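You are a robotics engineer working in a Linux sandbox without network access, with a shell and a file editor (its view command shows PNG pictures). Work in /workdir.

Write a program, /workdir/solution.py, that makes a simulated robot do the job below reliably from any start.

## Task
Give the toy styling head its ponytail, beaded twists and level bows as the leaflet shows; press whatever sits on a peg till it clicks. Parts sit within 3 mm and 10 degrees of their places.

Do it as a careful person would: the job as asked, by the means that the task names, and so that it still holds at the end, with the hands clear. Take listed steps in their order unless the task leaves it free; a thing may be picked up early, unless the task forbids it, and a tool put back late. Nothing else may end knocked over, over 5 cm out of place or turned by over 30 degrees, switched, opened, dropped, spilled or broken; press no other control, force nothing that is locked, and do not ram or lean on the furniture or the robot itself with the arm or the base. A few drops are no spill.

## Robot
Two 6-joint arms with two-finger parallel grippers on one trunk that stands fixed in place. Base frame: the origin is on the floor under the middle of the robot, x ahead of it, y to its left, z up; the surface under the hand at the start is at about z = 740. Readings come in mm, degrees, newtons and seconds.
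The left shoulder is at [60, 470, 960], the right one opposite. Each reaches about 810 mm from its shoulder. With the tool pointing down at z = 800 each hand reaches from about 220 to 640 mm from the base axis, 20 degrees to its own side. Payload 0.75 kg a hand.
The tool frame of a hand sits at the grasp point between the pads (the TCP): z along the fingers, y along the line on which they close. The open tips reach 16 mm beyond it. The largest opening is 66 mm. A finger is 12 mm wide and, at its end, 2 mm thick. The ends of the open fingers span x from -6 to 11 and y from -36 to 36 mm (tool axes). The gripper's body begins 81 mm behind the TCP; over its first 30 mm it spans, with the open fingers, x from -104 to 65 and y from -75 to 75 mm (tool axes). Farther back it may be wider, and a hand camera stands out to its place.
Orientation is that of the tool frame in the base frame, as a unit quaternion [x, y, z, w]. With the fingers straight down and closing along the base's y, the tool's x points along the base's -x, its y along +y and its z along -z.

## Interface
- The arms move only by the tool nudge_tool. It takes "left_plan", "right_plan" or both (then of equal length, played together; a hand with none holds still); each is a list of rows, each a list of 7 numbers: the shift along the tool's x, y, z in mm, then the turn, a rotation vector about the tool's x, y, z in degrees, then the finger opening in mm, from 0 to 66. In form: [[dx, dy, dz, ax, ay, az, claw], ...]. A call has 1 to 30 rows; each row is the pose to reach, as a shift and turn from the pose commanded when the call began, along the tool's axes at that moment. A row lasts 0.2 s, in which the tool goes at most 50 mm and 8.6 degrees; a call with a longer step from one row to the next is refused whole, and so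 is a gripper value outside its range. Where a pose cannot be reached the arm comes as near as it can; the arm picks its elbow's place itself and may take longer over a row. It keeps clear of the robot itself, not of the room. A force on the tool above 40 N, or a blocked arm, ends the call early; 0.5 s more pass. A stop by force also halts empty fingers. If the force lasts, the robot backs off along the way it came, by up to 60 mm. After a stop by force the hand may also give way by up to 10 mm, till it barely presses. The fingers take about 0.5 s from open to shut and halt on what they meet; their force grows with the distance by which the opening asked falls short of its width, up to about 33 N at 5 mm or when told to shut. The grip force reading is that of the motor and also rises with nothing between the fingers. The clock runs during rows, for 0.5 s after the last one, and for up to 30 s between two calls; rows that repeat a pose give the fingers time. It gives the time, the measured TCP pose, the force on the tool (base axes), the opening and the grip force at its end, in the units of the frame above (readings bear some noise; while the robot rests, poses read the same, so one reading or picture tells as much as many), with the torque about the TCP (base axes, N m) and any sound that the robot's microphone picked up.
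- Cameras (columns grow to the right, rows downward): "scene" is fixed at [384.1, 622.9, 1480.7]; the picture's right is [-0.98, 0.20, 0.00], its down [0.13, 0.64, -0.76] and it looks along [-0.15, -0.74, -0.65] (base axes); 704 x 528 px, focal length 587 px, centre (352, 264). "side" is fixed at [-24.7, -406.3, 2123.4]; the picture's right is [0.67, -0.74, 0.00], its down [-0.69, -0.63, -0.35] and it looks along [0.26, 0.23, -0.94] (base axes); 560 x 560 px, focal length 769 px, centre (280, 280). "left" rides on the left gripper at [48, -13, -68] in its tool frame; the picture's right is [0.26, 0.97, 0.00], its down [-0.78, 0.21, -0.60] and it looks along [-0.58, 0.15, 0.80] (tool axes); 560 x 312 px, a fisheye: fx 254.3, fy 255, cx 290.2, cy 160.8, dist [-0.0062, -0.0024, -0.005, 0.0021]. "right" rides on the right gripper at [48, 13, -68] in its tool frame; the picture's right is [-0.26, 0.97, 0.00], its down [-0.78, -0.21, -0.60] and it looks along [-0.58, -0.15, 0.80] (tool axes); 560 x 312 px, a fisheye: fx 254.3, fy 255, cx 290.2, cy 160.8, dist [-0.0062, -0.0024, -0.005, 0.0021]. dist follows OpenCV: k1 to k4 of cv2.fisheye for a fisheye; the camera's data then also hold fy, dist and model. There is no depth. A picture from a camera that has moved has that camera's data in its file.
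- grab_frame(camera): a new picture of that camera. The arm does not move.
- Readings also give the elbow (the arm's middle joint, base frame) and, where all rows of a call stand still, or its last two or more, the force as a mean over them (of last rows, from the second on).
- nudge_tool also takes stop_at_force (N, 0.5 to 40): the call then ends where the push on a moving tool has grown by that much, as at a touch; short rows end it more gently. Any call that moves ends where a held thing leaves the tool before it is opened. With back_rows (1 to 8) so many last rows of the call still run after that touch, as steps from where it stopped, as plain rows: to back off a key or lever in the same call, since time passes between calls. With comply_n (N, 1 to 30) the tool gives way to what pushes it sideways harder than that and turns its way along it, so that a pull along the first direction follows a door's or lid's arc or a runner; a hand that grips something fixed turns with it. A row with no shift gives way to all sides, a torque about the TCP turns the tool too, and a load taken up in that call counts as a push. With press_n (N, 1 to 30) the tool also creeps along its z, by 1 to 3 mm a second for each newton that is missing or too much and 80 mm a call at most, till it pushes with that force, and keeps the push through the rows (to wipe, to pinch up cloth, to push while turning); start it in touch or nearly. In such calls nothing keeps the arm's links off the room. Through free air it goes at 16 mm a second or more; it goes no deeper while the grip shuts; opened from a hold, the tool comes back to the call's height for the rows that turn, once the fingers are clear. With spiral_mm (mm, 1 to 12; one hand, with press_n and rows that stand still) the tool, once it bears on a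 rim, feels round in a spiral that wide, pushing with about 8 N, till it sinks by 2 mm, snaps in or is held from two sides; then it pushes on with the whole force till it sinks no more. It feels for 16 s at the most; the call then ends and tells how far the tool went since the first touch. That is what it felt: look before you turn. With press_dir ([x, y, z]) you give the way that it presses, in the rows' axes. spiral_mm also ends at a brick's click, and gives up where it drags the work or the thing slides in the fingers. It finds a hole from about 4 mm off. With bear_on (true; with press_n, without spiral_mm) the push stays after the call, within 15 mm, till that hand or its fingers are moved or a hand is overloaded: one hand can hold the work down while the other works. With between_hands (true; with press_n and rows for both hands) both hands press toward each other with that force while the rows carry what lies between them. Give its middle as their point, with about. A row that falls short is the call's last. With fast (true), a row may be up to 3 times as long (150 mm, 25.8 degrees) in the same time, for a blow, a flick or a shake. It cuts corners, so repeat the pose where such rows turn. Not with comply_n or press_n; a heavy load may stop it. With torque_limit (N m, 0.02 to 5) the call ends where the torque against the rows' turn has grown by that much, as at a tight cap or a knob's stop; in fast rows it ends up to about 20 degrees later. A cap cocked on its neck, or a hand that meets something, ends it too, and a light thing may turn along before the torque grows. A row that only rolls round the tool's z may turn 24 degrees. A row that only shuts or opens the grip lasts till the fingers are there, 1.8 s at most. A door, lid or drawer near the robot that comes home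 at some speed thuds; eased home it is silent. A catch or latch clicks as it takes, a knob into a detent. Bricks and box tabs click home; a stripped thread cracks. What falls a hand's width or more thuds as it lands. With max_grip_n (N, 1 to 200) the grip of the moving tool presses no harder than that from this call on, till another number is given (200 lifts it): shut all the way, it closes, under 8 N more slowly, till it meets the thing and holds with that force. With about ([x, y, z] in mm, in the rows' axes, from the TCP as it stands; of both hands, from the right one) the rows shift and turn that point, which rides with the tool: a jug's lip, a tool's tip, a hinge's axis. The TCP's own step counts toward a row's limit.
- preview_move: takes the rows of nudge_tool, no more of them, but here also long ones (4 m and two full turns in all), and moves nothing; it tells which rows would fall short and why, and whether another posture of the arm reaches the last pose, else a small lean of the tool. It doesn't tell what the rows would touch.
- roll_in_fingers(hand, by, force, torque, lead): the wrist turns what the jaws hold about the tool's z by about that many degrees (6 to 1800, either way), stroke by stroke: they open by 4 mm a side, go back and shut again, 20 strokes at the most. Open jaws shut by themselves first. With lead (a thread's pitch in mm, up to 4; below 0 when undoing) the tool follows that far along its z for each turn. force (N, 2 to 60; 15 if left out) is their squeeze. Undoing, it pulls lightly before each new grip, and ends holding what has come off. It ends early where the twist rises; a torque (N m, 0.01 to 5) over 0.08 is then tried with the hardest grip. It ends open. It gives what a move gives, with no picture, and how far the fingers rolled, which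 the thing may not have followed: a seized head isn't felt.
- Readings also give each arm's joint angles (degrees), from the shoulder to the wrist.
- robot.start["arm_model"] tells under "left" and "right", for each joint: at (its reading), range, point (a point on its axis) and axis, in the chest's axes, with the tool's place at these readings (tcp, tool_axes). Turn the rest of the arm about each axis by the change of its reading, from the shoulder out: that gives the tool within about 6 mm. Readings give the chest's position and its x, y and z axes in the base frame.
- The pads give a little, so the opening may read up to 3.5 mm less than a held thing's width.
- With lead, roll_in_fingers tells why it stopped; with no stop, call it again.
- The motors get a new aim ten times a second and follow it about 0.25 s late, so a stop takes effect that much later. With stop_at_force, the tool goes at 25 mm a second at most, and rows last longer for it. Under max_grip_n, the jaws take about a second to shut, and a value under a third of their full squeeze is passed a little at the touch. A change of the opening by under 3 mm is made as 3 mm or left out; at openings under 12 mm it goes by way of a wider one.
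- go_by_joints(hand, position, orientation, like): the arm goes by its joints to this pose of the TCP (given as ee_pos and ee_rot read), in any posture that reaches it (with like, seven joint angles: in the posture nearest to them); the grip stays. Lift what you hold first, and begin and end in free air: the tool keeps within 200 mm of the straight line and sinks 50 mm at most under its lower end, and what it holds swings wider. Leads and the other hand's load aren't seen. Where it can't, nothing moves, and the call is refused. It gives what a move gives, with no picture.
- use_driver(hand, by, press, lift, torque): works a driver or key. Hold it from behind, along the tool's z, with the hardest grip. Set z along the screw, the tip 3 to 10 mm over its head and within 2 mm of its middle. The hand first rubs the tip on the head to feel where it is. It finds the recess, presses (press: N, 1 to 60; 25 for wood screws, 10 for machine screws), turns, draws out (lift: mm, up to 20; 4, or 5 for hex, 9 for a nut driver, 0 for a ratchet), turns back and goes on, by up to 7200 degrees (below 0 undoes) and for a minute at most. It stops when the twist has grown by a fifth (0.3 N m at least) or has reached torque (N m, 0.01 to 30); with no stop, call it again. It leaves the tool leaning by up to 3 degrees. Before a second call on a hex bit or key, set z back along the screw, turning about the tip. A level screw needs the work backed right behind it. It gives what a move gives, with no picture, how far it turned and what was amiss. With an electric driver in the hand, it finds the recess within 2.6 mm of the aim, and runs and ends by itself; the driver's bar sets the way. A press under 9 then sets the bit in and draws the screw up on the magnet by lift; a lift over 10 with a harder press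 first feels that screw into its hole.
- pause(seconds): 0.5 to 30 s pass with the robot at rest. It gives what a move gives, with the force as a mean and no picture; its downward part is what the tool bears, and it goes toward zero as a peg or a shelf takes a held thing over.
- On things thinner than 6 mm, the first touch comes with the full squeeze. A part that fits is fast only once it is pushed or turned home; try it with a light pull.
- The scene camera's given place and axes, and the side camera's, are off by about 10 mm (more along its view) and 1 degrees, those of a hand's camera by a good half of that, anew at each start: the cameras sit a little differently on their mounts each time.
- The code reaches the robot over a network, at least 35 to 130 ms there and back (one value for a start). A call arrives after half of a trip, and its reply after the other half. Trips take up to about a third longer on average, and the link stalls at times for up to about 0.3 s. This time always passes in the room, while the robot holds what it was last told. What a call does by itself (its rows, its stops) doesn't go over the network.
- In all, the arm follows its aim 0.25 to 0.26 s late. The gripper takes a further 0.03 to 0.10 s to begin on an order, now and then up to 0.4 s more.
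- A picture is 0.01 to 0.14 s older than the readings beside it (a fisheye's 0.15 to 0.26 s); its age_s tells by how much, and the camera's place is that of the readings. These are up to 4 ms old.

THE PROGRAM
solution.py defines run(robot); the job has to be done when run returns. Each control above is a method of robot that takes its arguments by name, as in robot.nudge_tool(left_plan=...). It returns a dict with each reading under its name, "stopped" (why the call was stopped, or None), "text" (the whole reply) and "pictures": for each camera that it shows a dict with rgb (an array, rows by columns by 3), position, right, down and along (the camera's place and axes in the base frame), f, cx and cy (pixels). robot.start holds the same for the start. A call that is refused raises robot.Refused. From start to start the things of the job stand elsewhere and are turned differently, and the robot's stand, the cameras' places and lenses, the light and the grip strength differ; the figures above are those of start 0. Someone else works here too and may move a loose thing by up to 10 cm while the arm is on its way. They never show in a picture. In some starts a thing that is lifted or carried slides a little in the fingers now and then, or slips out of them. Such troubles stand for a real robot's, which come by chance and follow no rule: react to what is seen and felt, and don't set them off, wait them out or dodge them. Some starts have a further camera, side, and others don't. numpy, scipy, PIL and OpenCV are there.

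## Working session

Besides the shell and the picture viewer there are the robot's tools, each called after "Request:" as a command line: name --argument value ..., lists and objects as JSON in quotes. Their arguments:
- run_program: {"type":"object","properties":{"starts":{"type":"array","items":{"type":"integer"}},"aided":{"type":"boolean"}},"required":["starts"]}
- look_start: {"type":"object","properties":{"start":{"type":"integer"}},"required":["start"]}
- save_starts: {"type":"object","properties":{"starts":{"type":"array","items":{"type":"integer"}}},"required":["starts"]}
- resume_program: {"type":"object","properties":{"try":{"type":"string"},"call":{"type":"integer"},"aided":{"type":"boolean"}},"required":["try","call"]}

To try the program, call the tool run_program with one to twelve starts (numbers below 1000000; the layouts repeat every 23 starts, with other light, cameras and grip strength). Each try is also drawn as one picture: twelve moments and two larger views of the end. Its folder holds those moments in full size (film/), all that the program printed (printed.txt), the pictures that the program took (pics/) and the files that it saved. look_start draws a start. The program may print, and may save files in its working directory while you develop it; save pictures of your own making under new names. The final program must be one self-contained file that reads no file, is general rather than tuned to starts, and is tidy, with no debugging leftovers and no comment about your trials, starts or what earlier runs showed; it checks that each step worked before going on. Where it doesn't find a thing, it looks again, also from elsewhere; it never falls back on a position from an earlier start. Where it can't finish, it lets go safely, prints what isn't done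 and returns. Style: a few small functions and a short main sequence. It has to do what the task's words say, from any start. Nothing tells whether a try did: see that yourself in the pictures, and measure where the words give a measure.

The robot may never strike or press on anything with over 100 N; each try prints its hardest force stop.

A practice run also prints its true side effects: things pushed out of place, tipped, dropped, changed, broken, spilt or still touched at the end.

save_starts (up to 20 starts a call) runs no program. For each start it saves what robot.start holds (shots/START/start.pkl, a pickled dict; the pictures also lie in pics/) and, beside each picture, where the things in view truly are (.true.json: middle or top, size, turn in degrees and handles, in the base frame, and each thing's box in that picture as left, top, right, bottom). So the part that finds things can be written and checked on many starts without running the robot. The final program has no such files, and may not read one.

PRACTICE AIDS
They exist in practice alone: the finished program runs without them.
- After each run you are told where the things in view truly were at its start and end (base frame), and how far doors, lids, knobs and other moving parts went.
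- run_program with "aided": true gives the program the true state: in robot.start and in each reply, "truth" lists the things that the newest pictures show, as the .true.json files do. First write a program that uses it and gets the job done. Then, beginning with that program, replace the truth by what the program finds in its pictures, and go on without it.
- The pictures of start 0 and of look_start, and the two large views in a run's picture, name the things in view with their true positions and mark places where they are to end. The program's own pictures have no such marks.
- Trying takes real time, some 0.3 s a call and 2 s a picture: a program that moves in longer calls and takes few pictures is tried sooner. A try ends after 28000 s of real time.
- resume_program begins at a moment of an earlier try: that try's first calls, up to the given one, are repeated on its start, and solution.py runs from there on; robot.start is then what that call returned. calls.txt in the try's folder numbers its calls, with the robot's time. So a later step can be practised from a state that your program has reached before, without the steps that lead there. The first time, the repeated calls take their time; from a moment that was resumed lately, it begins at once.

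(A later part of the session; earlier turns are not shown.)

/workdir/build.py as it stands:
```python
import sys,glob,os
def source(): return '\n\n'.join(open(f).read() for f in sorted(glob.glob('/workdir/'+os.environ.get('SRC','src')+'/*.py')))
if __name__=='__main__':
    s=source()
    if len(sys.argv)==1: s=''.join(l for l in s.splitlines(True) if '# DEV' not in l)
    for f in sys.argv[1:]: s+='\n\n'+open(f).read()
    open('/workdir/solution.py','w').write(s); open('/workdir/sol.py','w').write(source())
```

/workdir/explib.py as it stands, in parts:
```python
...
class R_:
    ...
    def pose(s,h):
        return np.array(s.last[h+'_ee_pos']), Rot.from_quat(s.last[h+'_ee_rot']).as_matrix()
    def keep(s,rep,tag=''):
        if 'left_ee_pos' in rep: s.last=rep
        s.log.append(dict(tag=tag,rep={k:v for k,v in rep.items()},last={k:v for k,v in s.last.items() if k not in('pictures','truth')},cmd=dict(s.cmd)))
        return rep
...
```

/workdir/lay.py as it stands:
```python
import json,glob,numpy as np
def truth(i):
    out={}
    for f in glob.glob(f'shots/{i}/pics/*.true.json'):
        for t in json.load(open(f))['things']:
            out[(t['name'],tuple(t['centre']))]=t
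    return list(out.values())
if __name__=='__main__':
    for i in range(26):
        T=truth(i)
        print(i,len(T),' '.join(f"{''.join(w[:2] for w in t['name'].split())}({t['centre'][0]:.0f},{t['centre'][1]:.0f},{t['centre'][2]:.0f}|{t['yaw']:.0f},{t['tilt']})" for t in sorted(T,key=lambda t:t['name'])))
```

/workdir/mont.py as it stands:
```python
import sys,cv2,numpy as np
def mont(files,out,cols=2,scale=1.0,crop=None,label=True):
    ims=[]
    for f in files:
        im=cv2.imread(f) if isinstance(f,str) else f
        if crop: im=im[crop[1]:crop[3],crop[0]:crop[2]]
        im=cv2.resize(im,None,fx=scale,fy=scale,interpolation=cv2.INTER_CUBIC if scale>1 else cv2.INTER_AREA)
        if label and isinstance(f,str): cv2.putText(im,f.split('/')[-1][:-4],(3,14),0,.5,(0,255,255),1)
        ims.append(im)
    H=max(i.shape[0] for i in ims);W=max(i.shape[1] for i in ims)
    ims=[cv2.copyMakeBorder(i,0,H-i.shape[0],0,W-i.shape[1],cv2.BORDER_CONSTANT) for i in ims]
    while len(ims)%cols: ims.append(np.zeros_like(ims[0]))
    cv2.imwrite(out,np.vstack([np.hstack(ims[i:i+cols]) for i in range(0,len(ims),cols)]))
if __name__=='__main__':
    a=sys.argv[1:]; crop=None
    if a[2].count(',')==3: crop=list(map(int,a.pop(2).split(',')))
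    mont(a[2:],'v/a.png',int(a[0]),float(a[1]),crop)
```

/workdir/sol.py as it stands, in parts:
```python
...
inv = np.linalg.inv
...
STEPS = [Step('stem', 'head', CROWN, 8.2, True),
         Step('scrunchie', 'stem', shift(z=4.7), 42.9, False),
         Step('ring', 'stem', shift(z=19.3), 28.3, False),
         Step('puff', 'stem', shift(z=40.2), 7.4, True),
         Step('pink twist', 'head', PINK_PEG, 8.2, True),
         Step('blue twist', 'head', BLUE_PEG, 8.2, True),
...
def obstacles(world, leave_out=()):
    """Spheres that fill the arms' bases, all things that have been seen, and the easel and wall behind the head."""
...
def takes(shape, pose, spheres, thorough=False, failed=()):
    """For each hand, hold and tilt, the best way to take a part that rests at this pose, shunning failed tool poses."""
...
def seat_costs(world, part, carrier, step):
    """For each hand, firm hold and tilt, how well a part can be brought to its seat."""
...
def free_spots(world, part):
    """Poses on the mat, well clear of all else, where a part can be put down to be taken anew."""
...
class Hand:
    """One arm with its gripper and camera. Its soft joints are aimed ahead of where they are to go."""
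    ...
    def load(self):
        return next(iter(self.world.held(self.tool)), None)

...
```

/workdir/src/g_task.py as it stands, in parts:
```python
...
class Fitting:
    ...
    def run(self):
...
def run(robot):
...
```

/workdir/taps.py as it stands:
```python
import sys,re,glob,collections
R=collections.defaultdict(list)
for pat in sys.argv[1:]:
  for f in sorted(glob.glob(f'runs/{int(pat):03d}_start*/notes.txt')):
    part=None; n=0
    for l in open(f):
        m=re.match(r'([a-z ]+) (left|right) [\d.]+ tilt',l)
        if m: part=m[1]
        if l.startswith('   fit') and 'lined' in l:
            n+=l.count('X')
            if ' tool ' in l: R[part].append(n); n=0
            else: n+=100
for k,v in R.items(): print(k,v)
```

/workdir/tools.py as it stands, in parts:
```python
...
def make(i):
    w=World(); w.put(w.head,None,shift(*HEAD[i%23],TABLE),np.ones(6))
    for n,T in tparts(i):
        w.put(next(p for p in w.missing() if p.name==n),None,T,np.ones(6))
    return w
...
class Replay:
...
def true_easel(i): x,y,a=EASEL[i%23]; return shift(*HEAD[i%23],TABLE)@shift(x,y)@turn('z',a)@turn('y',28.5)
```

Request:
run_program --starts '[49,35,41,42,43,60,68,56,63,52,61,26]'

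```text
start 49: the program ran to its end; ended at 425 s after 228 calls; force stops 0; side effects: none; picture: runs/020_start49/film.png
truly, at the start (base frame, mm): pink toy scrunchie middle [375.0, 229.0, 747.0], turned -88.0 degrees; yellow ponytail ring middle [556.0, 327.0, 746.0], turned -93.0 degrees; white hair bead middle [583.0, -193.0, 748.0], turned 47.0 degrees; purple hair bead middle [354.0, -8.0, 748.0], turned -101.0 degrees; white hair bead middle [412.0, 291.0, 748.0], turned 6.0 degrees; purple hair bead middle [353.0, -200.0, 748.0], turned -128.0 degrees; ponytail stem middle [514.0, 24.0, 751.0], turned -104.0 degrees; curly hair puff middle [578.0, -50.0, 763.0], turned -94.0 degrees; pink banded hair twist middle [563.0, 55.0, 750.0], turned 152.0 degrees; pink ball bobble middle [534.0, 227.0, 751.0], turned -84.0 degrees; blue banded hair twist middle [501.0, -111.0, 750.0], turned 98.0 degrees; blue ball bobble middle [390.0, -95.0, 751.0], turned 152.0 degrees; green toy bow middle [321.0, 135.0, 748.0], turned -131.0 degrees; green toy bow middle [421.0, -36.0, 748.0], turned 13.0 degrees
truly, at the end (base frame, mm): pink toy scrunchie middle [479.0, 99.0, 916.0], turned 77.0 degrees; yellow ponytail ring middle [478.0, 100.0, 930.0], turned 12.0 degrees; white hair bead middle [583.0, -193.0, 748.0], turned 47.0 degrees; purple hair bead middle [354.0, -8.0, 748.0], turned -101.0 degrees; white hair bead middle [412.0, 291.0, 748.0], turned 6.0 degrees; purple hair bead middle [353.0, -200.0, 748.0], turned -128.0 degrees; ponytail stem middle [478.0, 99.0, 928.0], turned 159.0 degrees; curly hair puff middle [478.0, 99.0, 968.0], turned 12.0 degrees; pink banded hair twist middle [563.0, 55.0, 750.0], turned 152.0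 degrees; pink ball bobble middle [534.0, 227.0, 751.0], turned -84.0 degrees; blue banded hair twist middle [501.0, -111.0, 750.0], turned 98.0 degrees; blue ball bobble middle [390.0, -95.0, 751.0], turned 152.0 degrees; green toy bow middle [321.0, 135.0, 748.0], turned -131.0 degrees; green toy bow middle [421.0, -36.0, 748.0], turned 13.0 degrees; white round brick middle [338.0, -460.0, 752.0], turned 84.0 degrees; white one-by-two brick middle [337.0, -513.0, 752.0], turned -89.0 degrees
Not done: pink twist, blue twist, white bead, white bead, purple bead, purple bead, pink bobble, blue bobble, bow, bow. The pink twist: it is nowhere to be seen, or out of reach. calls 228 real 393 cpu 64

start 35: the program ran to its end; ended at 787 s after 478 calls; force stops 0; side effects: none; picture: runs/020_start35/film.png
truly, at the start (base frame, mm): pink toy scrunchie middle [429.0, -286.0, 747.0], turned 30.0 degrees; yellow ponytail ring middle [586.0, 168.0, 746.0], turned 82.0 degrees; white hair bead middle [529.0, -310.0, 748.0], turned 121.0 degrees; purple hair bead middle [425.0, -226.0, 748.0], turned 92.0 degrees; white hair bead middle [567.0, -166.0, 748.0], turned 109.0 degrees; purple hair bead middle [342.0, -117.0, 748.0], turned -164.0 degrees; ponytail stem middle [568.0, 93.0, 751.0], turned 12.0 degrees; curly hair puff middle [521.0, -234.0, 763.0], turned -122.0 degrees; pink banded hair twist middle [359.0, 219.0, 750.0], turned -103.0 degrees; pink ball bobble middle [513.0, 103.0, 751.0], turned -27.0 degrees; blue banded hair twist middle [304.0, -344.0, 750.0], turned -10.0 degrees; blue ball bobble middle [596.0, -59.0, 751.0], turned 43.0 degrees; green toy bow middle [360.0, -205.0, 748.0], turned 4.0 degrees; green toy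 bow middle [448.0, -356.0, 748.0], turned 52.0 degrees
truly, at the end (base frame, mm): pink toy scrunchie middle [478.0, -50.0, 916.0], turned -166.0 degrees; yellow ponytail ring middle [478.0, -52.0, 930.0], turned 7.0 degrees; white hair bead middle [489.0, 12.0, 899.0], turned -54.0 degrees; purple hair bead middle [491.0, -125.0, 909.0], turned -150.0 degrees; white hair bead middle [490.0, -114.0, 899.0], turned -21.0 degrees; purple hair bead middle [491.0, 23.0, 909.0], turned -66.0 degrees; ponytail stem middle [478.0, -51.0, 928.0], turned 45.0 degrees; curly hair puff middle [478.0, -51.0, 968.0], turned 177.0 degrees; pink banded hair twist middle [490.0, 15.0, 903.0], turned 104.0 degrees; pink ball bobble middle [494.0, 39.0, 924.0], turned 126.0 degrees; blue banded hair twist middle [490.0, -117.0, 903.0], turned -138.0 degrees; blue ball bobble middle [494.0, -141.0, 924.0], turned -122.0 degrees; green toy bow middle [430.0, -84.0, 879.0], turned -52.0 degrees; green toy bow middle [430.0, -18.0, 879.0], turned 52.0 degrees; floral chest drawer middle [448.0, 547.0, 780.0], turned -87.0 degrees; gold drawer knob middle [353.0, 567.0, 749.0], turned -90.0 degrees
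calls 478 real 685 cpu 68

start 41: the program ran to its end; ended at 1119 s after 621 calls; force stops 0; side effects: none; picture: runs/020_start41/film.png
truly, at the start (base frame, mm): pink toy scrunchie middle [326.0, -198.0, 747.0], turned -135.0 degrees; yellow ponytail ring middle [313.0, 81.0, 746.0], turned 143.0 degrees; white hair bead middle [575.0, -266.0, 748.0], turned 28.0 degrees; purple hair bead middle [342.0, -118.0, 748.0], turned 29.0 degrees; white hair bead middle [557.0, -174.0, 748.0], turned -122.0 degrees; purple hair bead middle [551.0, -373.0, 748.0], turned 59.0 degrees; ponytail stem middle [330.0, -273.0, 751.0], turned -131.0 degrees; curly hair puff middle [458.0, -260.0, 763.0], turned -150.0 degrees; pink banded hair twist middle [462.0, 58.0, 750.0], turned -135.0 degrees; pink ball bobble middle [553.0, -12.0, 751.0], turned -114.0 degrees; blue banded hair twist middle [397.0, -437.0, 750.0], turned -150.0 degrees; blue ball bobble middle [479.0, -423.0, 751.0], turned -30.0 degrees; green toy bow middle [381.0, -43.0, 748.0], turned 106.0 degrees; green toy bow middle [438.0, -361.0, 748.0], turned 18.0 degrees; floral chest drawer middle [448.0, 447.0, 780.0], turned -87.0 degrees; floral chest drawer middle [448.0, 537.0, 780.0], turned -95.0 degrees
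truly, at the end (base frame, mm): pink toy scrunchie middle [478.0, -150.0, 916.0], turned 29.0 degrees; yellow ponytail ring middle [479.0, -151.0, 930.0], turned 23.0 degrees; white hair bead middle [489.0, -88.0, 899.0], turned -20.0 degrees; purple hair bead middle [491.0, -77.0, 909.0], turned 151.0 degrees; white hair bead middle [489.0, -214.0, 899.0], turned 48.0 degrees; purple hair bead middle [491.0, -225.0, 909.0], turned -137.0 degrees; ponytail stem middle [478.0, -151.0, 928.0], turned -166.0 degrees; curly hair puff middle [478.0, -151.0, 968.0], turned 90.0 degrees; pink banded hair twist middle [490.0, -85.0, 903.0], turned 164.0 degrees; pink ball bobble middle [494.0, -61.0, 924.0], turned -48.0 degrees; blue banded hair twist middle [490.0, -217.0, 903.0], turned -122.0 degrees; blue ball bobble middle [494.0, -241.0, 924.0], turned 99.0 degrees; green toy bow middle [430.0, -184.0, 879.0], turned -52.0 degrees; green toy bow middle [430.0, -118.0, 879.0], turned -128.0 degrees; floral chest drawer middle [448.0, 447.0, 780.0], turned -87.0 degrees; gold drawer knob middle [353.0, 467.0, 749.0], turned -90.0 degrees
calls 621 real 930 cpu 94

start 42: the program ran to its end; ended at 875 s after 518 calls; force stops 0; side effects: none; picture: runs/020_start42/film.png
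truly, at the start (base frame, mm): pink toy scrunchie middle [333.0, -322.0, 747.0], turned 170.0 degrees; yellow ponytail ring middle [416.0, 5.0, 746.0], turned 72.0 degrees; white hair bead middle [325.0, -256.0, 748.0], turned 148.0 degrees; purple hair bead middle [349.0, -18.0, 748.0], turned -24.0 degrees; white hair bead middle [554.0, -227.0, 748.0], turned -134.0 degrees; purple hair bead middle [329.0, -414.0, 748.0], turned 77.0 degrees; ponytail stem middle [275.0, 52.0, 751.0], turned -158.0 degrees; curly hair puff middle [279.0, -177.0, 763.0], turned 55.0 degrees; pink banded hair twist middle [388.0, 101.0, 750.0], turned -139.0 degrees; pink ball bobble middle [279.0, -66.0, 751.0], turned -139.0 degrees; blue banded hair twist middle [443.0, -364.0, 750.0], turned -170.0 degrees; blue ball bobble middle [501.0, -458.0, 751.0], turned -107.0 degrees; green toy bow middle [502.0, -45.0, 748.0], turned -175.0 degrees; green toy bow middle [490.0, -290.0, 748.0], turned 153.0 degrees
truly, at the end (base frame, mm): pink toy scrunchie middle [427.0, -151.0, 916.0], turned -85.0 degrees; yellow ponytail ring middle [427.0, -152.0, 930.0], turned 11.0 degrees; white hair bead middle [439.0, -214.0, 899.0], turned -121.0 degrees; purple hair bead middle [441.0, -77.0, 909.0], turned 133.0 degrees; white hair bead middle [440.0, -88.0, 899.0], turned -140.0 degrees; purple hair bead middle [441.0, -225.0, 909.0], turned 121.0 degrees; ponytail stem middle [428.0, -151.0, 928.0], turned 61.0 degrees; curly hair puff middle [428.0, -151.0, 968.0], turned 100.0 degrees; pink banded hair twist middle [440.0, -85.0, 903.0], turned 171.0 degrees; pink ball bobble middle [444.0, -61.0, 924.0], turned -2.0 degrees; blue banded hair twist middle [440.0, -217.0,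 903.0], turned -171.0 degrees; blue ball bobble middle [444.0, -241.0, 924.0], turned -3.0 degrees; green toy bow middle [380.0, -184.0, 879.0], turned 128.0 degrees; green toy bow middle [380.0, -118.0, 879.0], turned -129.0 degrees; floral chest drawer middle [398.0, 447.0, 780.0], turned -87.0 degrees; gold drawer knob middle [303.0, 467.0, 749.0], turned -90.0 degrees
calls 518 real 758 cpu 76

start 43: the program ran to its end; ended at 699 s after 431 calls; force stops 0; side effects: none; picture: runs/020_start43/film.png
truly, at the start (base frame, mm): pink toy scrunchie middle [290.0, -184.0, 747.0], turned -172.0 degrees; yellow ponytail ring middle [402.0, 77.0, 746.0], turned 51.0 degrees; white hair bead middle [531.0, -117.0, 748.0], turned -66.0 degrees; purple hair bead middle [330.0, 107.0, 748.0], turned -18.0 degrees; white hair bead middle [395.0, 132.0, 748.0], turned 77.0 degrees; purple hair bead middle [401.0, -216.0, 748.0], turned -166.0 degrees; ponytail stem middle [472.0, 156.0, 751.0], turned 19.0 degrees; curly hair puff middle [499.0, -224.0, 763.0], turned 39.0 degrees; pink banded hair twist middle [288.0, -112.0, 750.0], turned -87.0 degrees; pink ball bobble middle [461.0, 94.0, 751.0], turned -140.0 degrees; blue banded hair twist middle [406.0, -169.0, 750.0], turned -15.0 degrees; blue ball bobble middle [353.0, -276.0, 751.0], turned -153.0 degrees; green toy bow middle [248.0, 82.0, 748.0], turned 67.0 degrees; green toy bow middle [458.0, -320.0, 748.0], turned -179.0 degrees
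truly, at the end (base frame, mm): pink toy scrunchie middle [429.0, -51.0, 916.0], turned 8.0 degrees; yellow ponytail ring middle [429.0, -51.0, 930.0], turned 97.0 degrees; white hair bead middle [440.0, -114.0, 899.0], turned 116.0 degrees; purple hair bead middle [441.0, 23.0, 909.0], turned -155.0 degrees; white hair bead middle [439.0, 12.0, 899.0], turned -37.0 degrees; purple hair bead middle [441.0, -125.0, 909.0], turned -109.0 degrees; ponytail stem middle [428.0, -51.0, 928.0], turned -14.0 degrees; curly hair puff middle [428.0, -51.0, 968.0], turned 10.0 degrees; pink banded hair twist middle [440.0, 15.0, 903.0], turned -180.0 degrees; pink ball bobble middle [444.0, 39.0, 924.0], turned 35.0 degrees; blue banded hair twist middle [440.0, -117.0, 903.0], turned -58.0 degrees; blue ball bobble middle [444.0, -141.0, 924.0], turned -107.0 degrees; green toy bow middle [380.0, -18.0, 879.0], turned -129.0 degrees; green toy bow middle [380.0, -84.0, 879.0], turned 128.0 degrees; floral chest drawer middle [398.0, 547.0, 780.0], turned -87.0 degrees; gold drawer knob middle [303.0, 567.0, 749.0], turned -90.0 degrees
calls 431 real 616 cpu 58

start 60: the program ran to its end; ended at 900 s after 548 calls; force stops 1, the hardest at 40 N; side effects: none; picture: runs/020_start60/film.png
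truly, at the start (base frame, mm): pink toy scrunchie middle [299.0, 30.0, 747.0], turned -16.0 degrees; yellow ponytail ring middle [366.0, -32.0, 746.0], turned -141.0 degrees; white hair bead middle [276.0, -87.0, 748.0], turned 155.0 degrees; purple hair bead middle [302.0, -144.0, 748.0], turned 174.0 degrees; white hair bead middle [436.0, -10.0, 748.0], turned -93.0 degrees; purple hair bead middle [288.0, -33.0, 748.0], turned 131.0 degrees; ponytail stem middle [521.0, -249.0, 751.0], turned -89.0 degrees; curly hair puff middle [512.0, -325.0, 763.0], turned -100.0 degrees; pink banded hair twist middle [417.0, 119.0, 750.0], turned -105.0 degrees; pink ball bobble middle [327.0, -97.0, 751.0], turned -47.0 degrees; blue banded hair twist middle [347.0, -251.0, 750.0], turned -141.0 degrees; blue ball bobble middle [446.0, -368.0, 751.0], turned 21.0 degrees; green toy bow middle [539.0, -182.0, 748.0], turned 37.0 degrees; green toy bow middle [355.0, -333.0, 748.0], turned 147.0 degrees
truly, at the end (base frame, mm): pink toy scrunchie middle [428.0, -151.0, 916.0], turned -1.0 degrees; yellow ponytail ring middle [428.0, -150.0, 930.0], turned -155.0 degrees; white hair bead middle [440.0, -88.0, 899.0], turned -67.0 degrees; purple hair bead middle [442.0, -225.0, 909.0], turned 115.0 degrees; white hair bead middle [439.0, -214.0, 899.0], turned -172.0 degrees; purple hair bead middle [441.0, -76.0, 909.0], turned -57.0 degrees; ponytail stem middle [428.0, -151.0, 928.0], turned 45.0 degrees; curly hair puff middle [428.0, -151.0, 968.0], turned 111.0 degrees; pink banded hair twist middle [440.0, -85.0, 903.0], turned 171.0 degrees; pink ball bobble middle [444.0, -61.0, 924.0], turned 58.0 degrees; blue banded hair twist middle [440.0, -216.0, 903.0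], turned -137.0 degrees; blue ball bobble middle [444.0, -241.0, 924.0], turned 48.0 degrees; green toy bow middle [380.0, -184.0, 879.0], turned 128.0 degrees; green toy bow middle [380.0, -118.0, 879.0], turned -128.0 degrees; floral chest drawer middle [398.0, 447.0, 780.0], turned -87.0 degrees; gold drawer knob middle [303.0, 467.0, 749.0], turned -90.0 degrees
calls 548 real 793 cpu 78

start 68: the program ran to its end; ended at 760 s after 462 calls; force stops 0; side effects: none; picture: runs/020_start68/film.png
truly, at the start (base frame, mm): pink toy scrunchie middle [300.0, -297.0, 747.0], turned -115.0 degrees; yellow ponytail ring middle [279.0, -58.0, 746.0], turned 28.0 degrees; white hair bead middle [477.0, -291.0, 748.0], turned 40.0 degrees; purple hair bead middle [418.0, 124.0, 748.0], turned -28.0 degrees; white hair bead middle [452.0, 48.0, 748.0], turned -60.0 degrees; purple hair bead middle [360.0, -23.0, 748.0], turned 113.0 degrees; ponytail stem middle [372.0, 41.0, 751.0], turned 130.0 degrees; curly hair puff middle [282.0, -177.0, 763.0], turned -40.0 degrees; pink banded hair twist middle [514.0, -99.0, 750.0], turned -15.0 degrees; pink ball bobble middle [292.0, 6.0, 751.0], turned 132.0 degrees; blue banded hair twist middle [410.0, -333.0, 750.0], turned -29.0 degrees; blue ball bobble middle [430.0, -398.0, 751.0], turned 41.0 degrees; green toy bow middle [445.0, -26.0, 748.0], turned -157.0 degrees; green toy bow middle [529.0, -225.0, 748.0], turned 79.0 degrees
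truly, at the end (base frame, mm): pink toy scrunchie middle [429.0, -151.0, 916.0], turned 4.0 degrees; yellow ponytail ring middle [428.0, -150.0, 930.0], turned 27.0 degrees; white hair bead middle [439.0, -214.0, 899.0], turned 175.0 degrees; purple hair bead middle [441.0, -77.0, 909.0], turned -49.0 degrees; white hair bead middle [439.0, -88.0, 899.0], turned -27.0 degrees; purple hair bead middle [441.0, -225.0, 909.0], turned 14.0 degrees; ponytail stem middle [428.0, -151.0, 928.0], turned 63.0 degrees; curly hair puff middle [428.0, -151.0, 968.0], turned 154.0 degrees; pink banded hair twist middle [440.0, -85.0, 903.0], turned 149.0 degrees; pink ball bobble middle [444.0, -61.0, 924.0], turned -45.0 degrees; blue banded hair twist middle [440.0, -217.0, 903.0], turned -123.0 degrees; blue ball bobble middle [444.0, -241.0, 924.0], turned 53.0 degrees; green toy bow middle [380.0, -118.0, 879.0], turned 51.0 degrees; green toy bow middle [380.0, -184.0, 879.0], turned 128.0 degrees; floral chest drawer middle [398.0, 537.0, 780.0], turned -95.0 degrees; grooved mirror post middle [503.0, 422.0, 790.0], turned 90.0 degrees
calls 462 real 691 cpu 91

start 56: the program ran to its end; ended at 721 s after 443 calls; force stops 0; side effects: none; picture: runs/020_start56/film.png
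truly, at the start (base frame, mm): pink toy scrunchie middle [382.0, -159.0, 747.0], turned 90.0 degrees; yellow ponytail ring middle [598.0, 200.0, 746.0], turned 157.0 degrees; white hair bead middle [357.0, 41.0, 748.0], turned 5.0 degrees; purple hair bead middle [441.0, 182.0, 748.0], turned 131.0 degrees; white hair bead middle [388.0, 293.0, 748.0], turned 106.0 degrees; purple hair bead middle [305.0, -24.0, 748.0], turned -96.0 degrees; ponytail stem middle [370.0, 106.0, 751.0], turned 167.0 degrees; curly hair puff middle [538.0, -223.0, 763.0], turned -15.0 degrees; pink banded hair twist middle [502.0, 266.0, 750.0], turned 41.0 degrees; pink ball bobble middle [349.0, 171.0, 751.0], turned 22.0 degrees; blue banded hair twist middle [405.0, -70.0, 750.0], turned -12.0 degrees; blue ball bobble middle [561.0, -82.0, 751.0], turned 87.0 degrees; green toy bow middle [450.0, -135.0, 748.0], turned -151.0 degrees; green toy bow middle [426.0, -228.0, 748.0], turned -29.0 degrees
truly, at the end (base frame, mm): pink toy scrunchie middle [479.0, 49.0, 916.0], turned -165.0 degrees; yellow ponytail ring middle [478.0, 48.0, 930.0], turned 82.0 degrees; white hair bead middle [490.0, -14.0, 899.0], turned -53.0 degrees; purple hair bead middle [491.0, 123.0, 909.0], turned -11.0 degrees; white hair bead middle [489.0, 112.0, 899.0], turned 13.0 degrees; purple hair bead middle [491.0, -25.0, 909.0], turned 66.0 degrees; ponytail stem middle [478.0, 49.0, 928.0], turned -18.0 degrees; curly hair puff middle [478.0, 49.0, 968.0], turned -60.0 degrees; pink banded hair twist middle [490.0, 115.0, 903.0], turned 138.0 degrees; pink ball bobble middle [494.0, 139.0, 924.0], turned 5.0 degrees; blue banded hair twist middle [490.0, -17.0, 903.0], turned -177.0 degrees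; blue ball bobble middle [494.0, -41.0, 924.0], turned -13.0 degrees; green toy bow middle [430.0, 16.0, 879.0], turned -52.0 degrees; green toy bow middle [430.0, 82.0, 879.0], turned -129.0 degrees; white round brick middle [338.0, -511.0, 752.0], turned 84.0 degrees; white two-by-two brick middle [407.0, -514.0, 752.0], turned 86.0 degrees
calls 443 real 641 cpu 56

start 63: the program ran to its end; ended at 902 s after 537 calls; force stops 0; side effects: none; picture: runs/020_start63/film.png
truly, at the start (base frame, mm): pink toy scrunchie middle [359.0, -239.0, 747.0], turned -165.0 degrees; yellow ponytail ring middle [296.0, 87.0, 746.0], turned 143.0 degrees; white hair bead middle [301.0, 15.0, 748.0], turned -169.0 degrees; purple hair bead middle [312.0, -68.0, 748.0], turned -11.0 degrees; white hair bead middle [254.0, -54.0, 748.0], turned 27.0 degrees; purple hair bead middle [533.0, -103.0, 748.0], turned 93.0 degrees; ponytail stem middle [507.0, -160.0, 751.0], turned -132.0 degrees; curly hair puff middle [456.0, -286.0, 763.0], turned 19.0 degrees; pink banded hair twist middle [502.0, 112.0, 750.0], turned 99.0 degrees; pink ball bobble middle [467.0, 194.0, 751.0], turned -88.0 degrees; blue banded hair twist middle [394.0, -160.0, 750.0], turned -40.0 degrees; blue ball bobble middle [406.0, 70.0, 751.0], turned 120.0 degrees; green toy bow middle [612.0, 82.0, 748.0], turned -2.0 degrees; green toy bow middle [299.0, -179.0, 748.0], turned -68.0 degrees
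truly, at the end (base frame, mm): pink toy scrunchie middle [429.0, -51.0, 916.0], turned 16.0 degrees; yellow ponytail ring middle [428.0, -52.0, 930.0], turned -96.0 degrees; white hair bead middle [440.0, -114.0, 899.0], turned 8.0 degrees; purple hair bead middle [441.0, 23.0, 909.0], turned 113.0 degrees; white hair bead middle [440.0, 12.0, 899.0], turned -143.0 degrees; purple hair bead middle [441.0, -125.0, 909.0], turned -55.0 degrees; ponytail stem middle [428.0, -51.0, 928.0], turned 90.0 degrees; curly hair puff middle [428.0, -51.0, 968.0], turned 140.0 degrees; pink banded hair twist middle [440.0, 15.0, 903.0], turned 171.0 degrees; pink ball bobble middle [444.0, 39.0, 924.0], turned 125.0 degrees; blue banded hair twist middle [440.0, -117.0, 903.0], turned -57.0 degrees; blue ball bobble middle [444.0, -141.0, 924.0], turned 141.0 degrees; green toy bow middle [380.0, -84.0, 879.0], turned 129.0 degrees; green toy bow middle [380.0, -18.0, 879.0], turned 52.0 degrees; floral chest drawer middle [398.0, 547.0, 780.0], turned -87.0 degrees; gold drawer knob middle [303.0, 567.0, 749.0], turned -90.0 degrees
calls 537 real 790 cpu 78

start 52: the program ran to its end; ended at 397 s after 218 calls; force stops 0; side effects: none; picture: runs/020_start52/film.png
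truly, at the start (base frame, mm): pink toy scrunchie middle [282.0, 19.0, 747.0], turned -44.0 degrees; yellow ponytail ring middle [524.0, 52.0, 746.0], turned -1.0 degrees; white hair bead middle [276.0, -353.0, 748.0], turned -135.0 degrees; purple hair bead middle [283.0, 131.0, 748.0], turned 40.0 degrees; white hair bead middle [472.0, -187.0, 748.0], turned -46.0 degrees; purple hair bead middle [263.0, -169.0, 748.0], turned 16.0 degrees; ponytail stem middle [361.0, 161.0, 751.0], turned -56.0 degrees; curly hair puff middle [480.0, -25.0, 763.0], turned 56.0 degrees; pink banded hair twist middle [369.0, 82.0, 750.0], turned 164.0 degrees; pink ball bobble middle [556.0, 122.0, 751.0], turned -5.0 degrees; blue banded hair twist middle [462.0, -368.0, 750.0], turned 50.0 degrees; blue ball bobble middle [442.0, -299.0, 751.0], turned -112.0 degrees; green toy bow middle [365.0, 33.0, 748.0], turned -167.0 degrees; green toy bow middle [200.0, -220.0, 748.0], turned -155.0 degrees; grooved mirror post middle [453.0, 472.0, 790.0], turned 90.0 degrees; floral chest drawer middle [348.0, 497.0, 780.0], turned -87.0 degrees
truly, at the end (base frame, mm): pink toy scrunchie middle [378.0, -100.0, 916.0], turned -60.0 degrees; yellow ponytail ring middle [378.0, -101.0, 930.0], turned 27.0 degrees; white hair bead middle [276.0, -353.0, 748.0], turned -135.0 degrees; purple hair bead middle [283.0, 131.0, 748.0], turned 40.0 degrees; white hair bead middle [472.0, -187.0, 748.0], turned -46.0 degrees; purple hair bead middle [263.0, -169.0, 748.0], turned 16.0 degrees; ponytail stem middle [378.0, -101.0, 928.0], turned 59.0 degrees; curly hair puff middle [378.0, -101.0, 968.0], turned 71.0 degrees; pink banded hair twist middle [390.0, -32.0, 902.0], turned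 159.0 degrees; pink ball bobble middle [556.0, 122.0, 751.0], turned -5.0 degrees; blue banded hair twist middle [462.0, -368.0, 750.0], turned 50.0 degrees; blue ball bobble middle [442.0, -299.0, 751.0], turned -112.0 degrees; green toy bow middle [365.0, 33.0, 748.0], turned -167.0 degrees; green toy bow middle [200.0, -220.0, 748.0], turned -155.0 degrees; floral chest drawer middle [348.0, 497.0, 780.0], turned -87.0 degrees; grooved mirror post middle [453.0, 472.0, 790.0], turned 90.0 degrees
Not done: pink twist, blue twist, white bead, white bead, purple bead, purple bead, pink bobble, blue bobble, bow, bow. The pink twist: it is nowhere to be seen, or out of reach. calls 218 real 335 cpu 38

start 61: the program ran to its end; ended at 756 s after 446 calls; force stops 0; side effects: none; picture: runs/020_start61/film.png
truly, at the start (base frame, mm): pink toy scrunchie middle [223.0, -234.0, 747.0], turned -162.0 degrees; yellow ponytail ring middle [265.0, -126.0, 746.0], turned 174.0 degrees; white hair bead middle [246.0, -408.0, 748.0], turned -167.0 degrees; purple hair bead middle [315.0, 29.0, 748.0], turned -31.0 degrees; white hair bead middle [211.0, 116.0, 748.0], turned 6.0 degrees; purple hair bead middle [349.0, -315.0, 748.0], turned -13.0 degrees; ponytail stem middle [445.0, 93.0, 751.0], turned 50.0 degrees; curly hair puff middle [444.0, -282.0, 763.0], turned -163.0 degrees; pink banded hair twist middle [319.0, -216.0, 750.0], turned -44.0 degrees; pink ball bobble middle [448.0, 12.0, 751.0], turned -122.0 degrees; blue banded hair twist middle [281.0, -312.0, 750.0], turned -72.0 degrees; blue ball bobble middle [453.0, -70.0, 751.0], turned 163.0 degrees; green toy bow middle [301.0, -25.0, 748.0], turned -29.0 degrees;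 green toy bow middle [457.0, -178.0, 748.0], turned -102.0 degrees
truly, at the end (base frame, mm): pink toy scrunchie middle [378.0, -101.0, 916.0], turned 153.0 degrees; yellow ponytail ring middle [378.0, -102.0, 930.0], turned -96.0 degrees; white hair bead middle [389.0, -164.0, 899.0], turned -127.0 degrees; purple hair bead middle [391.0, -27.0, 909.0], turned 173.0 degrees; white hair bead middle [389.0, -38.0, 899.0], turned -108.0 degrees; purple hair bead middle [391.0, -175.0, 909.0], turned 20.0 degrees; ponytail stem middle [378.0, -101.0, 928.0], turned -29.0 degrees; curly hair puff middle [378.0, -101.0, 968.0], turned -72.0 degrees; pink banded hair twist middle [390.0, -35.0, 903.0], turned -179.0 degrees; pink ball bobble middle [394.0, -11.0, 924.0], turned 10.0 degrees; blue banded hair twist middle [390.0, -167.0, 903.0], turned -123.0 degrees; blue ball bobble middle [394.0, -191.0, 924.0], turned 139.0 degrees; green toy bow middle [330.0, -68.0, 879.0], turned 52.0 degrees; green toy bow middle [330.0, -134.0, 879.0], turned -52.0 degrees; slotted parts rack middle [453.0, 572.0, 747.0], turned -90.0 degrees; white two-by-two brick middle [307.0, -664.0, 752.0], turned 86.0 degrees
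calls 446 real 682 cpu 98

start 26: the program ran to its end; ended at 421 s after 222 calls; force stops 0; side effects: none; picture: runs/020_start26/film.png
truly, at the start (base frame, mm): pink toy scrunchie middle [375.0, 229.0, 747.0], turned -88.0 degrees; yellow ponytail ring middle [556.0, 327.0, 746.0], turned -93.0 degrees; white hair bead middle [583.0, -193.0, 748.0], turned 47.0 degrees; purple hair bead middle [354.0, -8.0, 748.0], turned -101.0 degrees; white hair bead middle [412.0, 291.0, 748.0], turned 6.0 degrees; purple hair bead middle [353.0, -200.0, 748.0], turned -128.0 degrees; ponytail stem middle [514.0, 24.0, 751.0], turned -104.0 degrees; curly hair puff middle [578.0, -50.0, 763.0], turned -94.0 degrees; pink banded hair twist middle [563.0, 55.0, 750.0], turned 152.0 degrees; pink ball bobble middle [534.0, 227.0, 751.0], turned -84.0 degrees; blue banded hair twist middle [501.0, -111.0, 750.0], turned 98.0 degrees; blue ball bobble middle [390.0, -95.0, 751.0], turned 152.0 degrees; green toy bow middle [321.0, 135.0, 748.0], turned -131.0 degrees; green toy bow middle [421.0, -36.0, 748.0], turned 13.0 degrees
truly, at the end (base frame, mm): pink toy scrunchie middle [478.0, 98.0, 916.0], turned 74.0 degrees; yellow ponytail ring middle [478.0, 99.0, 930.0], turned 12.0 degrees; white hair bead middle [583.0, -193.0, 748.0], turned 47.0 degrees; purple hair bead middle [354.0, -8.0, 748.0], turned -101.0 degrees; white hair bead middle [412.0, 291.0, 748.0], turned 6.0 degrees; purple hair bead middle [353.0, -200.0, 748.0], turned -128.0 degrees; curly hair puff middle [478.0, 99.0, 968.0], turned -124.0 degrees; pink banded hair twist middle [563.0, 55.0, 750.0], turned 152.0 degrees; pink ball bobble middle [534.0, 227.0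, 751.0], turned -84.0 degrees; blue banded hair twist middle [501.0, -111.0, 750.0], turned 98.0 degrees; blue ball bobble middle [390.0, -95.0, 751.0], turned 152.0 degrees; green toy bow middle [321.0, 135.0, 748.0], turned -131.0 degrees; green toy bow middle [421.0, -36.0, 748.0], turned 13.0 degrees; white round brick middle [338.0, -460.0, 752.0], turned 84.0 degrees; white one-by-two brick middle [337.0, -513.0, 752.0], turned -89.0 degrees; white two-by-two brick middle [407.0, -464.0, 752.0], turned 86.0 degrees
Not done: pink twist, blue twist, white bead, white bead, purple bead, purple bead, pink bobble, blue bobble, bow, bow. The pink twist: it is nowhere to be seen, or out of reach. calls 222 real 384 cpu 62
```

```bash
cd /workdir && for s in 49 26 52; do echo == $s; cut -c1-700 runs/020_start$s/notes.txt | grep -v -E '^(scrunchie|ring|puff) ' | awk 'NR<9 || /pink twist/ {p=1} /^   left/ && NR>=8 && !t {p=0} /pink twist/ {t=1} p'; done; python3 taps.py 20;  for d in runs/020_*; do echo $d $(head -1 $d/notes.txt) $(grep -E '^[a-z ]+:' $d/notes.txt | sort | uniq -c | tr '\n' ';') $(grep '^#' $d/notes.txt) ; done
```

```text
== 49
easel [ 163. -126.] missing []
stem right 9.0 tilt 90 relay # 39
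   at [-0.3  0.6  0.1] fit 0.60 gap -0.2 held 0.83 [-2.6  1.2 -0.2] [ 4. -0. -8.]
   left 0.91 1.00 [-1.8 -2.  -0.1 -0.7  0.7 -0.1]
stem left 0.6 tilt 75  # 55
   at [-0.5  1.3  0.1] fit 0.95 gap -1.0 held 0.94 [-0.6  0.6  0.7] [0. 0. 0.]
   fit 0.78 1.00 lined 0.0,0.8,11.4 down -0.7,0.3,3.2 20N(24) -0.5,0.9,1.3 tool [ 0.8 -0.3 -1.5]
Not done: pink twist, blue twist, white bead, white bead, purple bead, purple bead, pink bobble, blue bobble, bow, bow. The pink twist: it is nowhere to be seen, or out of reach.
== 26
easel [ 163. -126.] missing []
stem right 8.7 tilt -90 relay # 39
   at [-0.7 -0.1  0. ] fit 0.68 gap 0.0 held 0.83 [ 0.3  1.1 -0.2] [1. 0. 4.]
   left 0.90 0.99 [ 0.9  1.   1.   1.1 -1.2  0.1]
stem left 0.6 tilt 75  # 58
   at [-0.4  1.2  0.4] fit 0.93 gap -0.8 held 0.89 [-0.7  0.7  0.5] [ 0.  1. -0.]
   fit 0.79 0.00 lined 0.2,-0.1,11.8 (0.2,-0.0,8.8 p0.1,1.1,3.4 down -0.2,0.4,3.2 20N(22) -0.2,0.8,1.7 tool [ 1.3 -0.4 -1.5]
Not done: pink twist, blue twist, white bead, white bead, purple bead, purple bead, pink bobble, blue bobble, bow, bow. The pink twist: it is nowhere to be seen, or out of reach.
== 52
easel [ 163. -126.] missing []
stem left 0.8 tilt 60  # 27
   at [-0.5  0.1 -0.7] fit 0.61 gap -1.0 held 0.63 [ 0.2 -0.1  0.4] [ 0. -0.  1.]
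   fit 0.72 0.95 lined 0.1,-0.7,10.6 (0.3,-0.8,7.2 p-0.7,-0.0,1.1 down -0.2,-0.3,1.3 20N(22) -0.1,0.1,-0.2 tool [-0.2  0.  -0.2]
   left 0.79 0.54 [ 0.  -0.   0.1 -0.1  0.   0. ]
   at [0.2 0.5 1.1] fit 1.00 gap -2.6 held 1.00 [0.1 0.1 0.3] [ 0.  1. -0.]
   fit 1.00 0.00 lined 0.3,0.3,45.5 down 0.1,0.6,0.9 tool [-0.3  0.2 -1. ]
pink twist left 2.3 tilt 60  # 141
   at [ 0.  -0.4 -0. ] fit 0.81 gap -0.8 held 0.87 [-0.6  0.   0.4] [0. 0. 0.]
# 174 nudge None left hand out of reach, approached as far as the arm can: row 3 (row 3: the arm would meet the robot's body; short by 5.0 mm and 1.0 degrees)
# 175 nudge None left hand out of reach, approached as far as the arm can: row 1 (row 1: the arm would meet the robot's body; short by 6.0 mm and 1.0 degrees)
# 176 nudge None left hand out of reach, approached as far as the arm can: row 1 (row 1: the arm would meet the robot's body; short by 6.0 mm and 1.0 degrees)
   fit 0.63 0.97 lined 0.4,-0.1,10.8 (5.4,-0.4,9.7 X5.5,-0.0,9.8 (2.9,1.2,9.5 X2.9,1.4,9.4 (2.1,0.3,7.4 p1.3,0.9,5.2 down 1.2,0.4,3.0 34N(24) 0.3,0.6,1.0
# 178 nudge  the held thing left the tool
pink twist: the part slipped out of the fingers
Not done: pink twist, blue twist, white bead, white bead, purple bead, purple bead, pink bobble, blue bobble, bow, bow. The pink twist: it is nowhere to be seen, or out of reach.
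stem [0, 0, 0, 6, 0, 0, 0, 0, 306, 1, 0, 0]
scrunchie [0, 0, 0, 0, 0, 0, 0, 0, 0, 0, 0, 0]
ring [0, 0, 0, 0, 0, 0, 0, 0, 0, 0, 0, 0]
puff [0, 0, 1, 0, 0, 0, 0, 0, 0, 0, 0, 0]
pink twist [0, 0, 1, 0, 1, 1, 0, 2, 0]
blue twist [1, 0, 4, 0, 4, 0, 0, 1, 0]
white bead [0, 0, 0, 0, 0, 0, 0, 4, 0, 0, 0, 0, 2, 0, 0, 4, 0, 1]
purple bead [0, 0, 0, 0, 0, 0, 0, 0, 0, 0, 2, 0, 0, 0, 0, 0, 0, 0]
pink bobble [0, 210, 0, 5, 0, 1, 0, 3, 0]
blue bobble [2, 0, 3, 0, 2, 0, 0, 5, 3]
bow [0, 0, 3, 0, 3, 0, 0, 0, 0, 0, 0, 0, 0, 0, 4, 0, 0, 0]
runs/020_start26 easel [ 163. -126.] missing []
runs/020_start35 easel [ 163. -120.] missing []
runs/020_start41 easel [ 163. -120.] missing [] 1 stem: the part is no longer where it was; 4 white bead: the hand does not get to the part; 1 white bead: the part is no longer where it was;
runs/020_start42 easel [ 163. -120.] missing []
runs/020_start43 easel [ 166. -120.] missing [] 2 purple bead: the part is no longer where it was;
runs/020_start49 easel [ 163. -126.] missing [] 1 puff: the part cannot be brought there as it is held;
runs/020_start52 easel [ 163. -126.] missing [] 1 pink twist: the part slipped out of the fingers; 2 ring: the part is no longer where it was; # 174 nudge None left hand out of reach, approached as far as the arm can: row 3 (row 3: the arm would meet the robot's body; short by 5.0 mm and 1.0 degrees) # 175 nudge None left hand out of reach, approached as far as the arm can: row 1 (row 1: the arm would meet the robot's body; short by 6.0 mm and 1.0 degrees) # 176 nudge None left hand out of reach, approached as far as the arm can: row 1 (row 1: the arm would meet the robot's body; short by 6.0 mm and 1.0 degrees) # 178 nudge the held thing left the tool
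runs/020_start56 easel [ 133. -114.] missing []
runs/020_start60 easel [ 160. -132.] missing [] 1 stem: the part does not go onto its pin; # 73 nudge the force on the tool passed its limit at 40 N (the reading
runs/020_start61 easel [ 163. -126.] missing []
runs/020_start63 easel [ 145. -114.] missing []
runs/020_start68 easel [ 145. -102.] missing []
```

```bash
cd /workdir && cat > t32.py <<'E'
from tools import *
import io,contextlib
# replay up to a call and keep the world
def upto(run_,last):
    r=Replay(run_,last); keep={}
    _i=Hand.__init__
    def init(s,*a): _i(s,*a); keep[s.name]=s
    Hand.__init__=init
    try:
        with contextlib.redirect_stdout(io.StringIO()): run(r)
    except End: pass
    Hand.__init__=_i
    return r,keep['left'].world,keep
E
python3 - <<'E' &
from t32 import *
r,w,H=upto('20:49',190)
p=next(p for p in w.parts if p.name=='pink twist'); print(r.n,p.known,(inv(w.head.pose)@p.pose).round(2))
w0=make(3); p0=next(p for p in w0.parts if p.name=='pink twist'); print((inv(w0.head.pose)@p0.pose).round(2), w.head.pose.round(2))
w0.easel=lambda:true_easel(3)
for ww,pp in ((w,p),(w0,p0)):
    T=takes(pp.shape,pp.pose,obstacles(ww,ww.parts),True); print(sorted((round(v.cost,1),k) for k,v in T.items())[:4])
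T=takes(p.shape,p.pose,obstacles(w,[p]),True); print(sorted((round(v.cost,1),k) for k,v in T.items())[:4])
print(min(seat_costs(w,p,w.head,STEPS[4]).values()), len(free_spots(w,p)))
for b in w.bodies: b.robot=None
pickle.dump(w,open('/tmp/w49.pkl','wb'))
E
python3 - <<'E'
from tools import *
log=pickle.load(open('runs/020_start52/log.pkl','rb'))
for n in range(156,181):
    name,kw,rep=log[n]
    if 'left_ee_pos' in rep: print(n,name,rep['left_ee_pos'],rep['left_joint angles'],rep['left_contact_force'],rep['left_finger_gap'])
print(rep['right_ee_pos'] if 'right_ee_pos' in rep else log[177][2]['right_ee_pos'],log[177][2]['right_joint angles'])
E
wait
```

```text
156 nudge_tool [391.6, -14.2, 910.1] [65.9, 31.0, 0.0, 102.8, -118.7, 37.0, 6.6] [-2.9, 6.6, 3.7] 19.6
158 nudge_tool [388.0, -26.9, 900.7] [67.0, 33.5, 0.0, 100.2, -117.6, 37.5, 6.4] [-3.9, 8.4, 3.5] 19.6
160 nudge_tool [387.6, -32.6, 896.4] [67.2, 34.8, 0.0, 99.1, -118.3, 37.7, 7.1] [-1.8, 7.8, 3.0] 19.6
161 nudge_tool [392.3, -34.4, 895.9] [67.0, 35.6, 0.0, 97.9, -117.6, 38.0, 6.0] [-5.6, 13.5, 7.6] 19.6
162 nudge_tool [392.4, -34.2, 895.7] [67.0, 35.6, 0.0, 97.9, -117.5, 38.1, 6.0] [-0.9, 6.2, 6.1] 19.6
163 nudge_tool [387.3, -30.5, 896.3] [67.2, 34.4, 0.0, 99.7, -118.4, 37.7, 6.8] [-3.9, 8.5, 4.5] 19.6
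164 nudge_tool [390.0, -33.1, 894.7] [67.2, 35.4, 0.0, 98.4, -117.6, 38.1, 6.2] [-5.0, 13.2, 5.7] 19.6
165 nudge_tool [390.0, -33.0, 894.5] [67.2, 35.4, 0.0, 98.4, -117.5, 38.2, 6.2] [0.3, 4.3, 7.9] 19.6
166 nudge_tool [386.5, -31.5, 898.1] [67.4, 34.4, 0.0, 99.3, -117.5, 37.9, 5.8] [-2.9, 8.8, 2.8] 19.6
167 nudge_tool [386.9, -34.1, 894.8] [67.5, 35.2, 0.0, 98.6, -117.2, 38.1, 5.9] [-6.4, 13.9, 5.2] 19.6
168 nudge_tool [388.8, -35.1, 894.0] [67.5, 35.7, 0.0, 97.8, -116.2, 38.2, 5.6] [-9.8, 18.7, 7.1] 19.6
169 nudge_tool [388.0, -36.4, 892.1] [67.6, 35.8, 0.0, 97.7, -116.2, 37.8, 5.4] [3.8, 3.4, 5.9] 19.6
170 nudge_tool [387.6, -38.3, 891.1] [67.7, 36.2, 0.0, 97.3, -116.2, 37.9, 5.5] [-5.6, 14.0, 5.3] 19.6
171 nudge_tool [387.5, -38.4, 890.9] [67.7, 36.3, 0.0, 97.2, -116.0, 38.0, 5.1] [0.7, 7.9, 9.4] 19.6
172 nudge_tool [387.5, -38.6, 890.8] [67.7, 36.3, 0.0, 97.2, -116.1, 37.8, 5.3] [-0.9, 10.4, 14.0] 19.6
173 nudge_tool [386.7, -39.5, 889.8] [67.7, 36.3, 0.0, 97.2, -116.3, 37.5, 5.3] [3.6, 8.7, 16.0] 19.6
174 nudge_tool [386.6, -39.5, 889.7] [67.7, 36.3, 0.0, 97.2, -116.2, 37.4, 5.2] [4.5, 13.6, 18.6] 19.6
175 nudge_tool [386.6, -39.5, 889.7] [67.7, 36.3, 0.0, 97.2, -116.2, 37.4, 5.2] [3.9, 13.8, 19.3] 19.6
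176 nudge_tool [386.6, -39.5, 889.7] [67.7, 36.3, 0.0, 97.2, -116.2, 37.4, 5.2] [2.9, 14.4, 19.4] 19.6
177 nudge_tool [386.5, -39.6, 889.8] [67.6, 36.1, 0.0, 97.2, -115.9, 36.7, 4.6] [4.8, 8.6, 13.9] 19.6
178 nudge_tool [341.4, -41.1, 886.7] [70.8, 32.4, 0.0, 103.4, -119.3, 34.1, 6.5] [1.1, -1.7, 0.3] 0.0
179 go_by_joints [341.3, -40.3, 883.4] [70.8, 32.7, 0.0, 103.4, -119.3, 34.1, 6.6] [0.1, -0.9, 2.8] 0.0
180 nudge_tool [407.3, 123.9, 1003.8] [49.9, 17.7, 0.0, 78.7, -13.1, 71.6, 39.5] [1.0, -1.0, -5.1] 0.0
[295.4, -428.4, 1109.9] [9.8, -25.3, 0.0, 105.3, 0.2, 95.0, -0.3]
191 True [[ -0.01  -0.17  -0.98 115.85]
 [  0.    -0.98   0.17 -50.09]
 [ -1.    -0.     0.01   8.78]
 [  0.     0.     0.     1.  ]]
[[ -0.    -0.47  -0.88 111.49]
 [  0.    -0.88   0.47 -60.08]
 [ -1.     0.     0.    10.2 ]
 [  0.     0.     0.     1.  ]] [[  1.     0.    -0.   481.95]
 [ -0.     1.     0.    98.6 ]
 [  0.    -0.     1.   741.07]
 [  0.     0.     0.     1.  ]]
[(np.float64(inf), ('left', 0, -140)), (np.float64(inf), ('left', 0, -130)), (np.float64(inf), ('left', 0, -120)), (np.float64(inf), ('left', 0, -105))]
[(np.float64(5.5), ('right', 4, 90)), (np.float64(inf), ('left', 0, -140)), (np.float64(inf), ('left', 0, -130)), (np.float64(inf), ('left', 0, -120))]
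[(np.float64(inf), ('left', 0, -140)), (np.float64(inf), ('left', 0, -130)), (np.float64(inf), ('left', 0, -120)), (np.float64(inf), ('left', 0, -105))]
1.477835124040621 96
```

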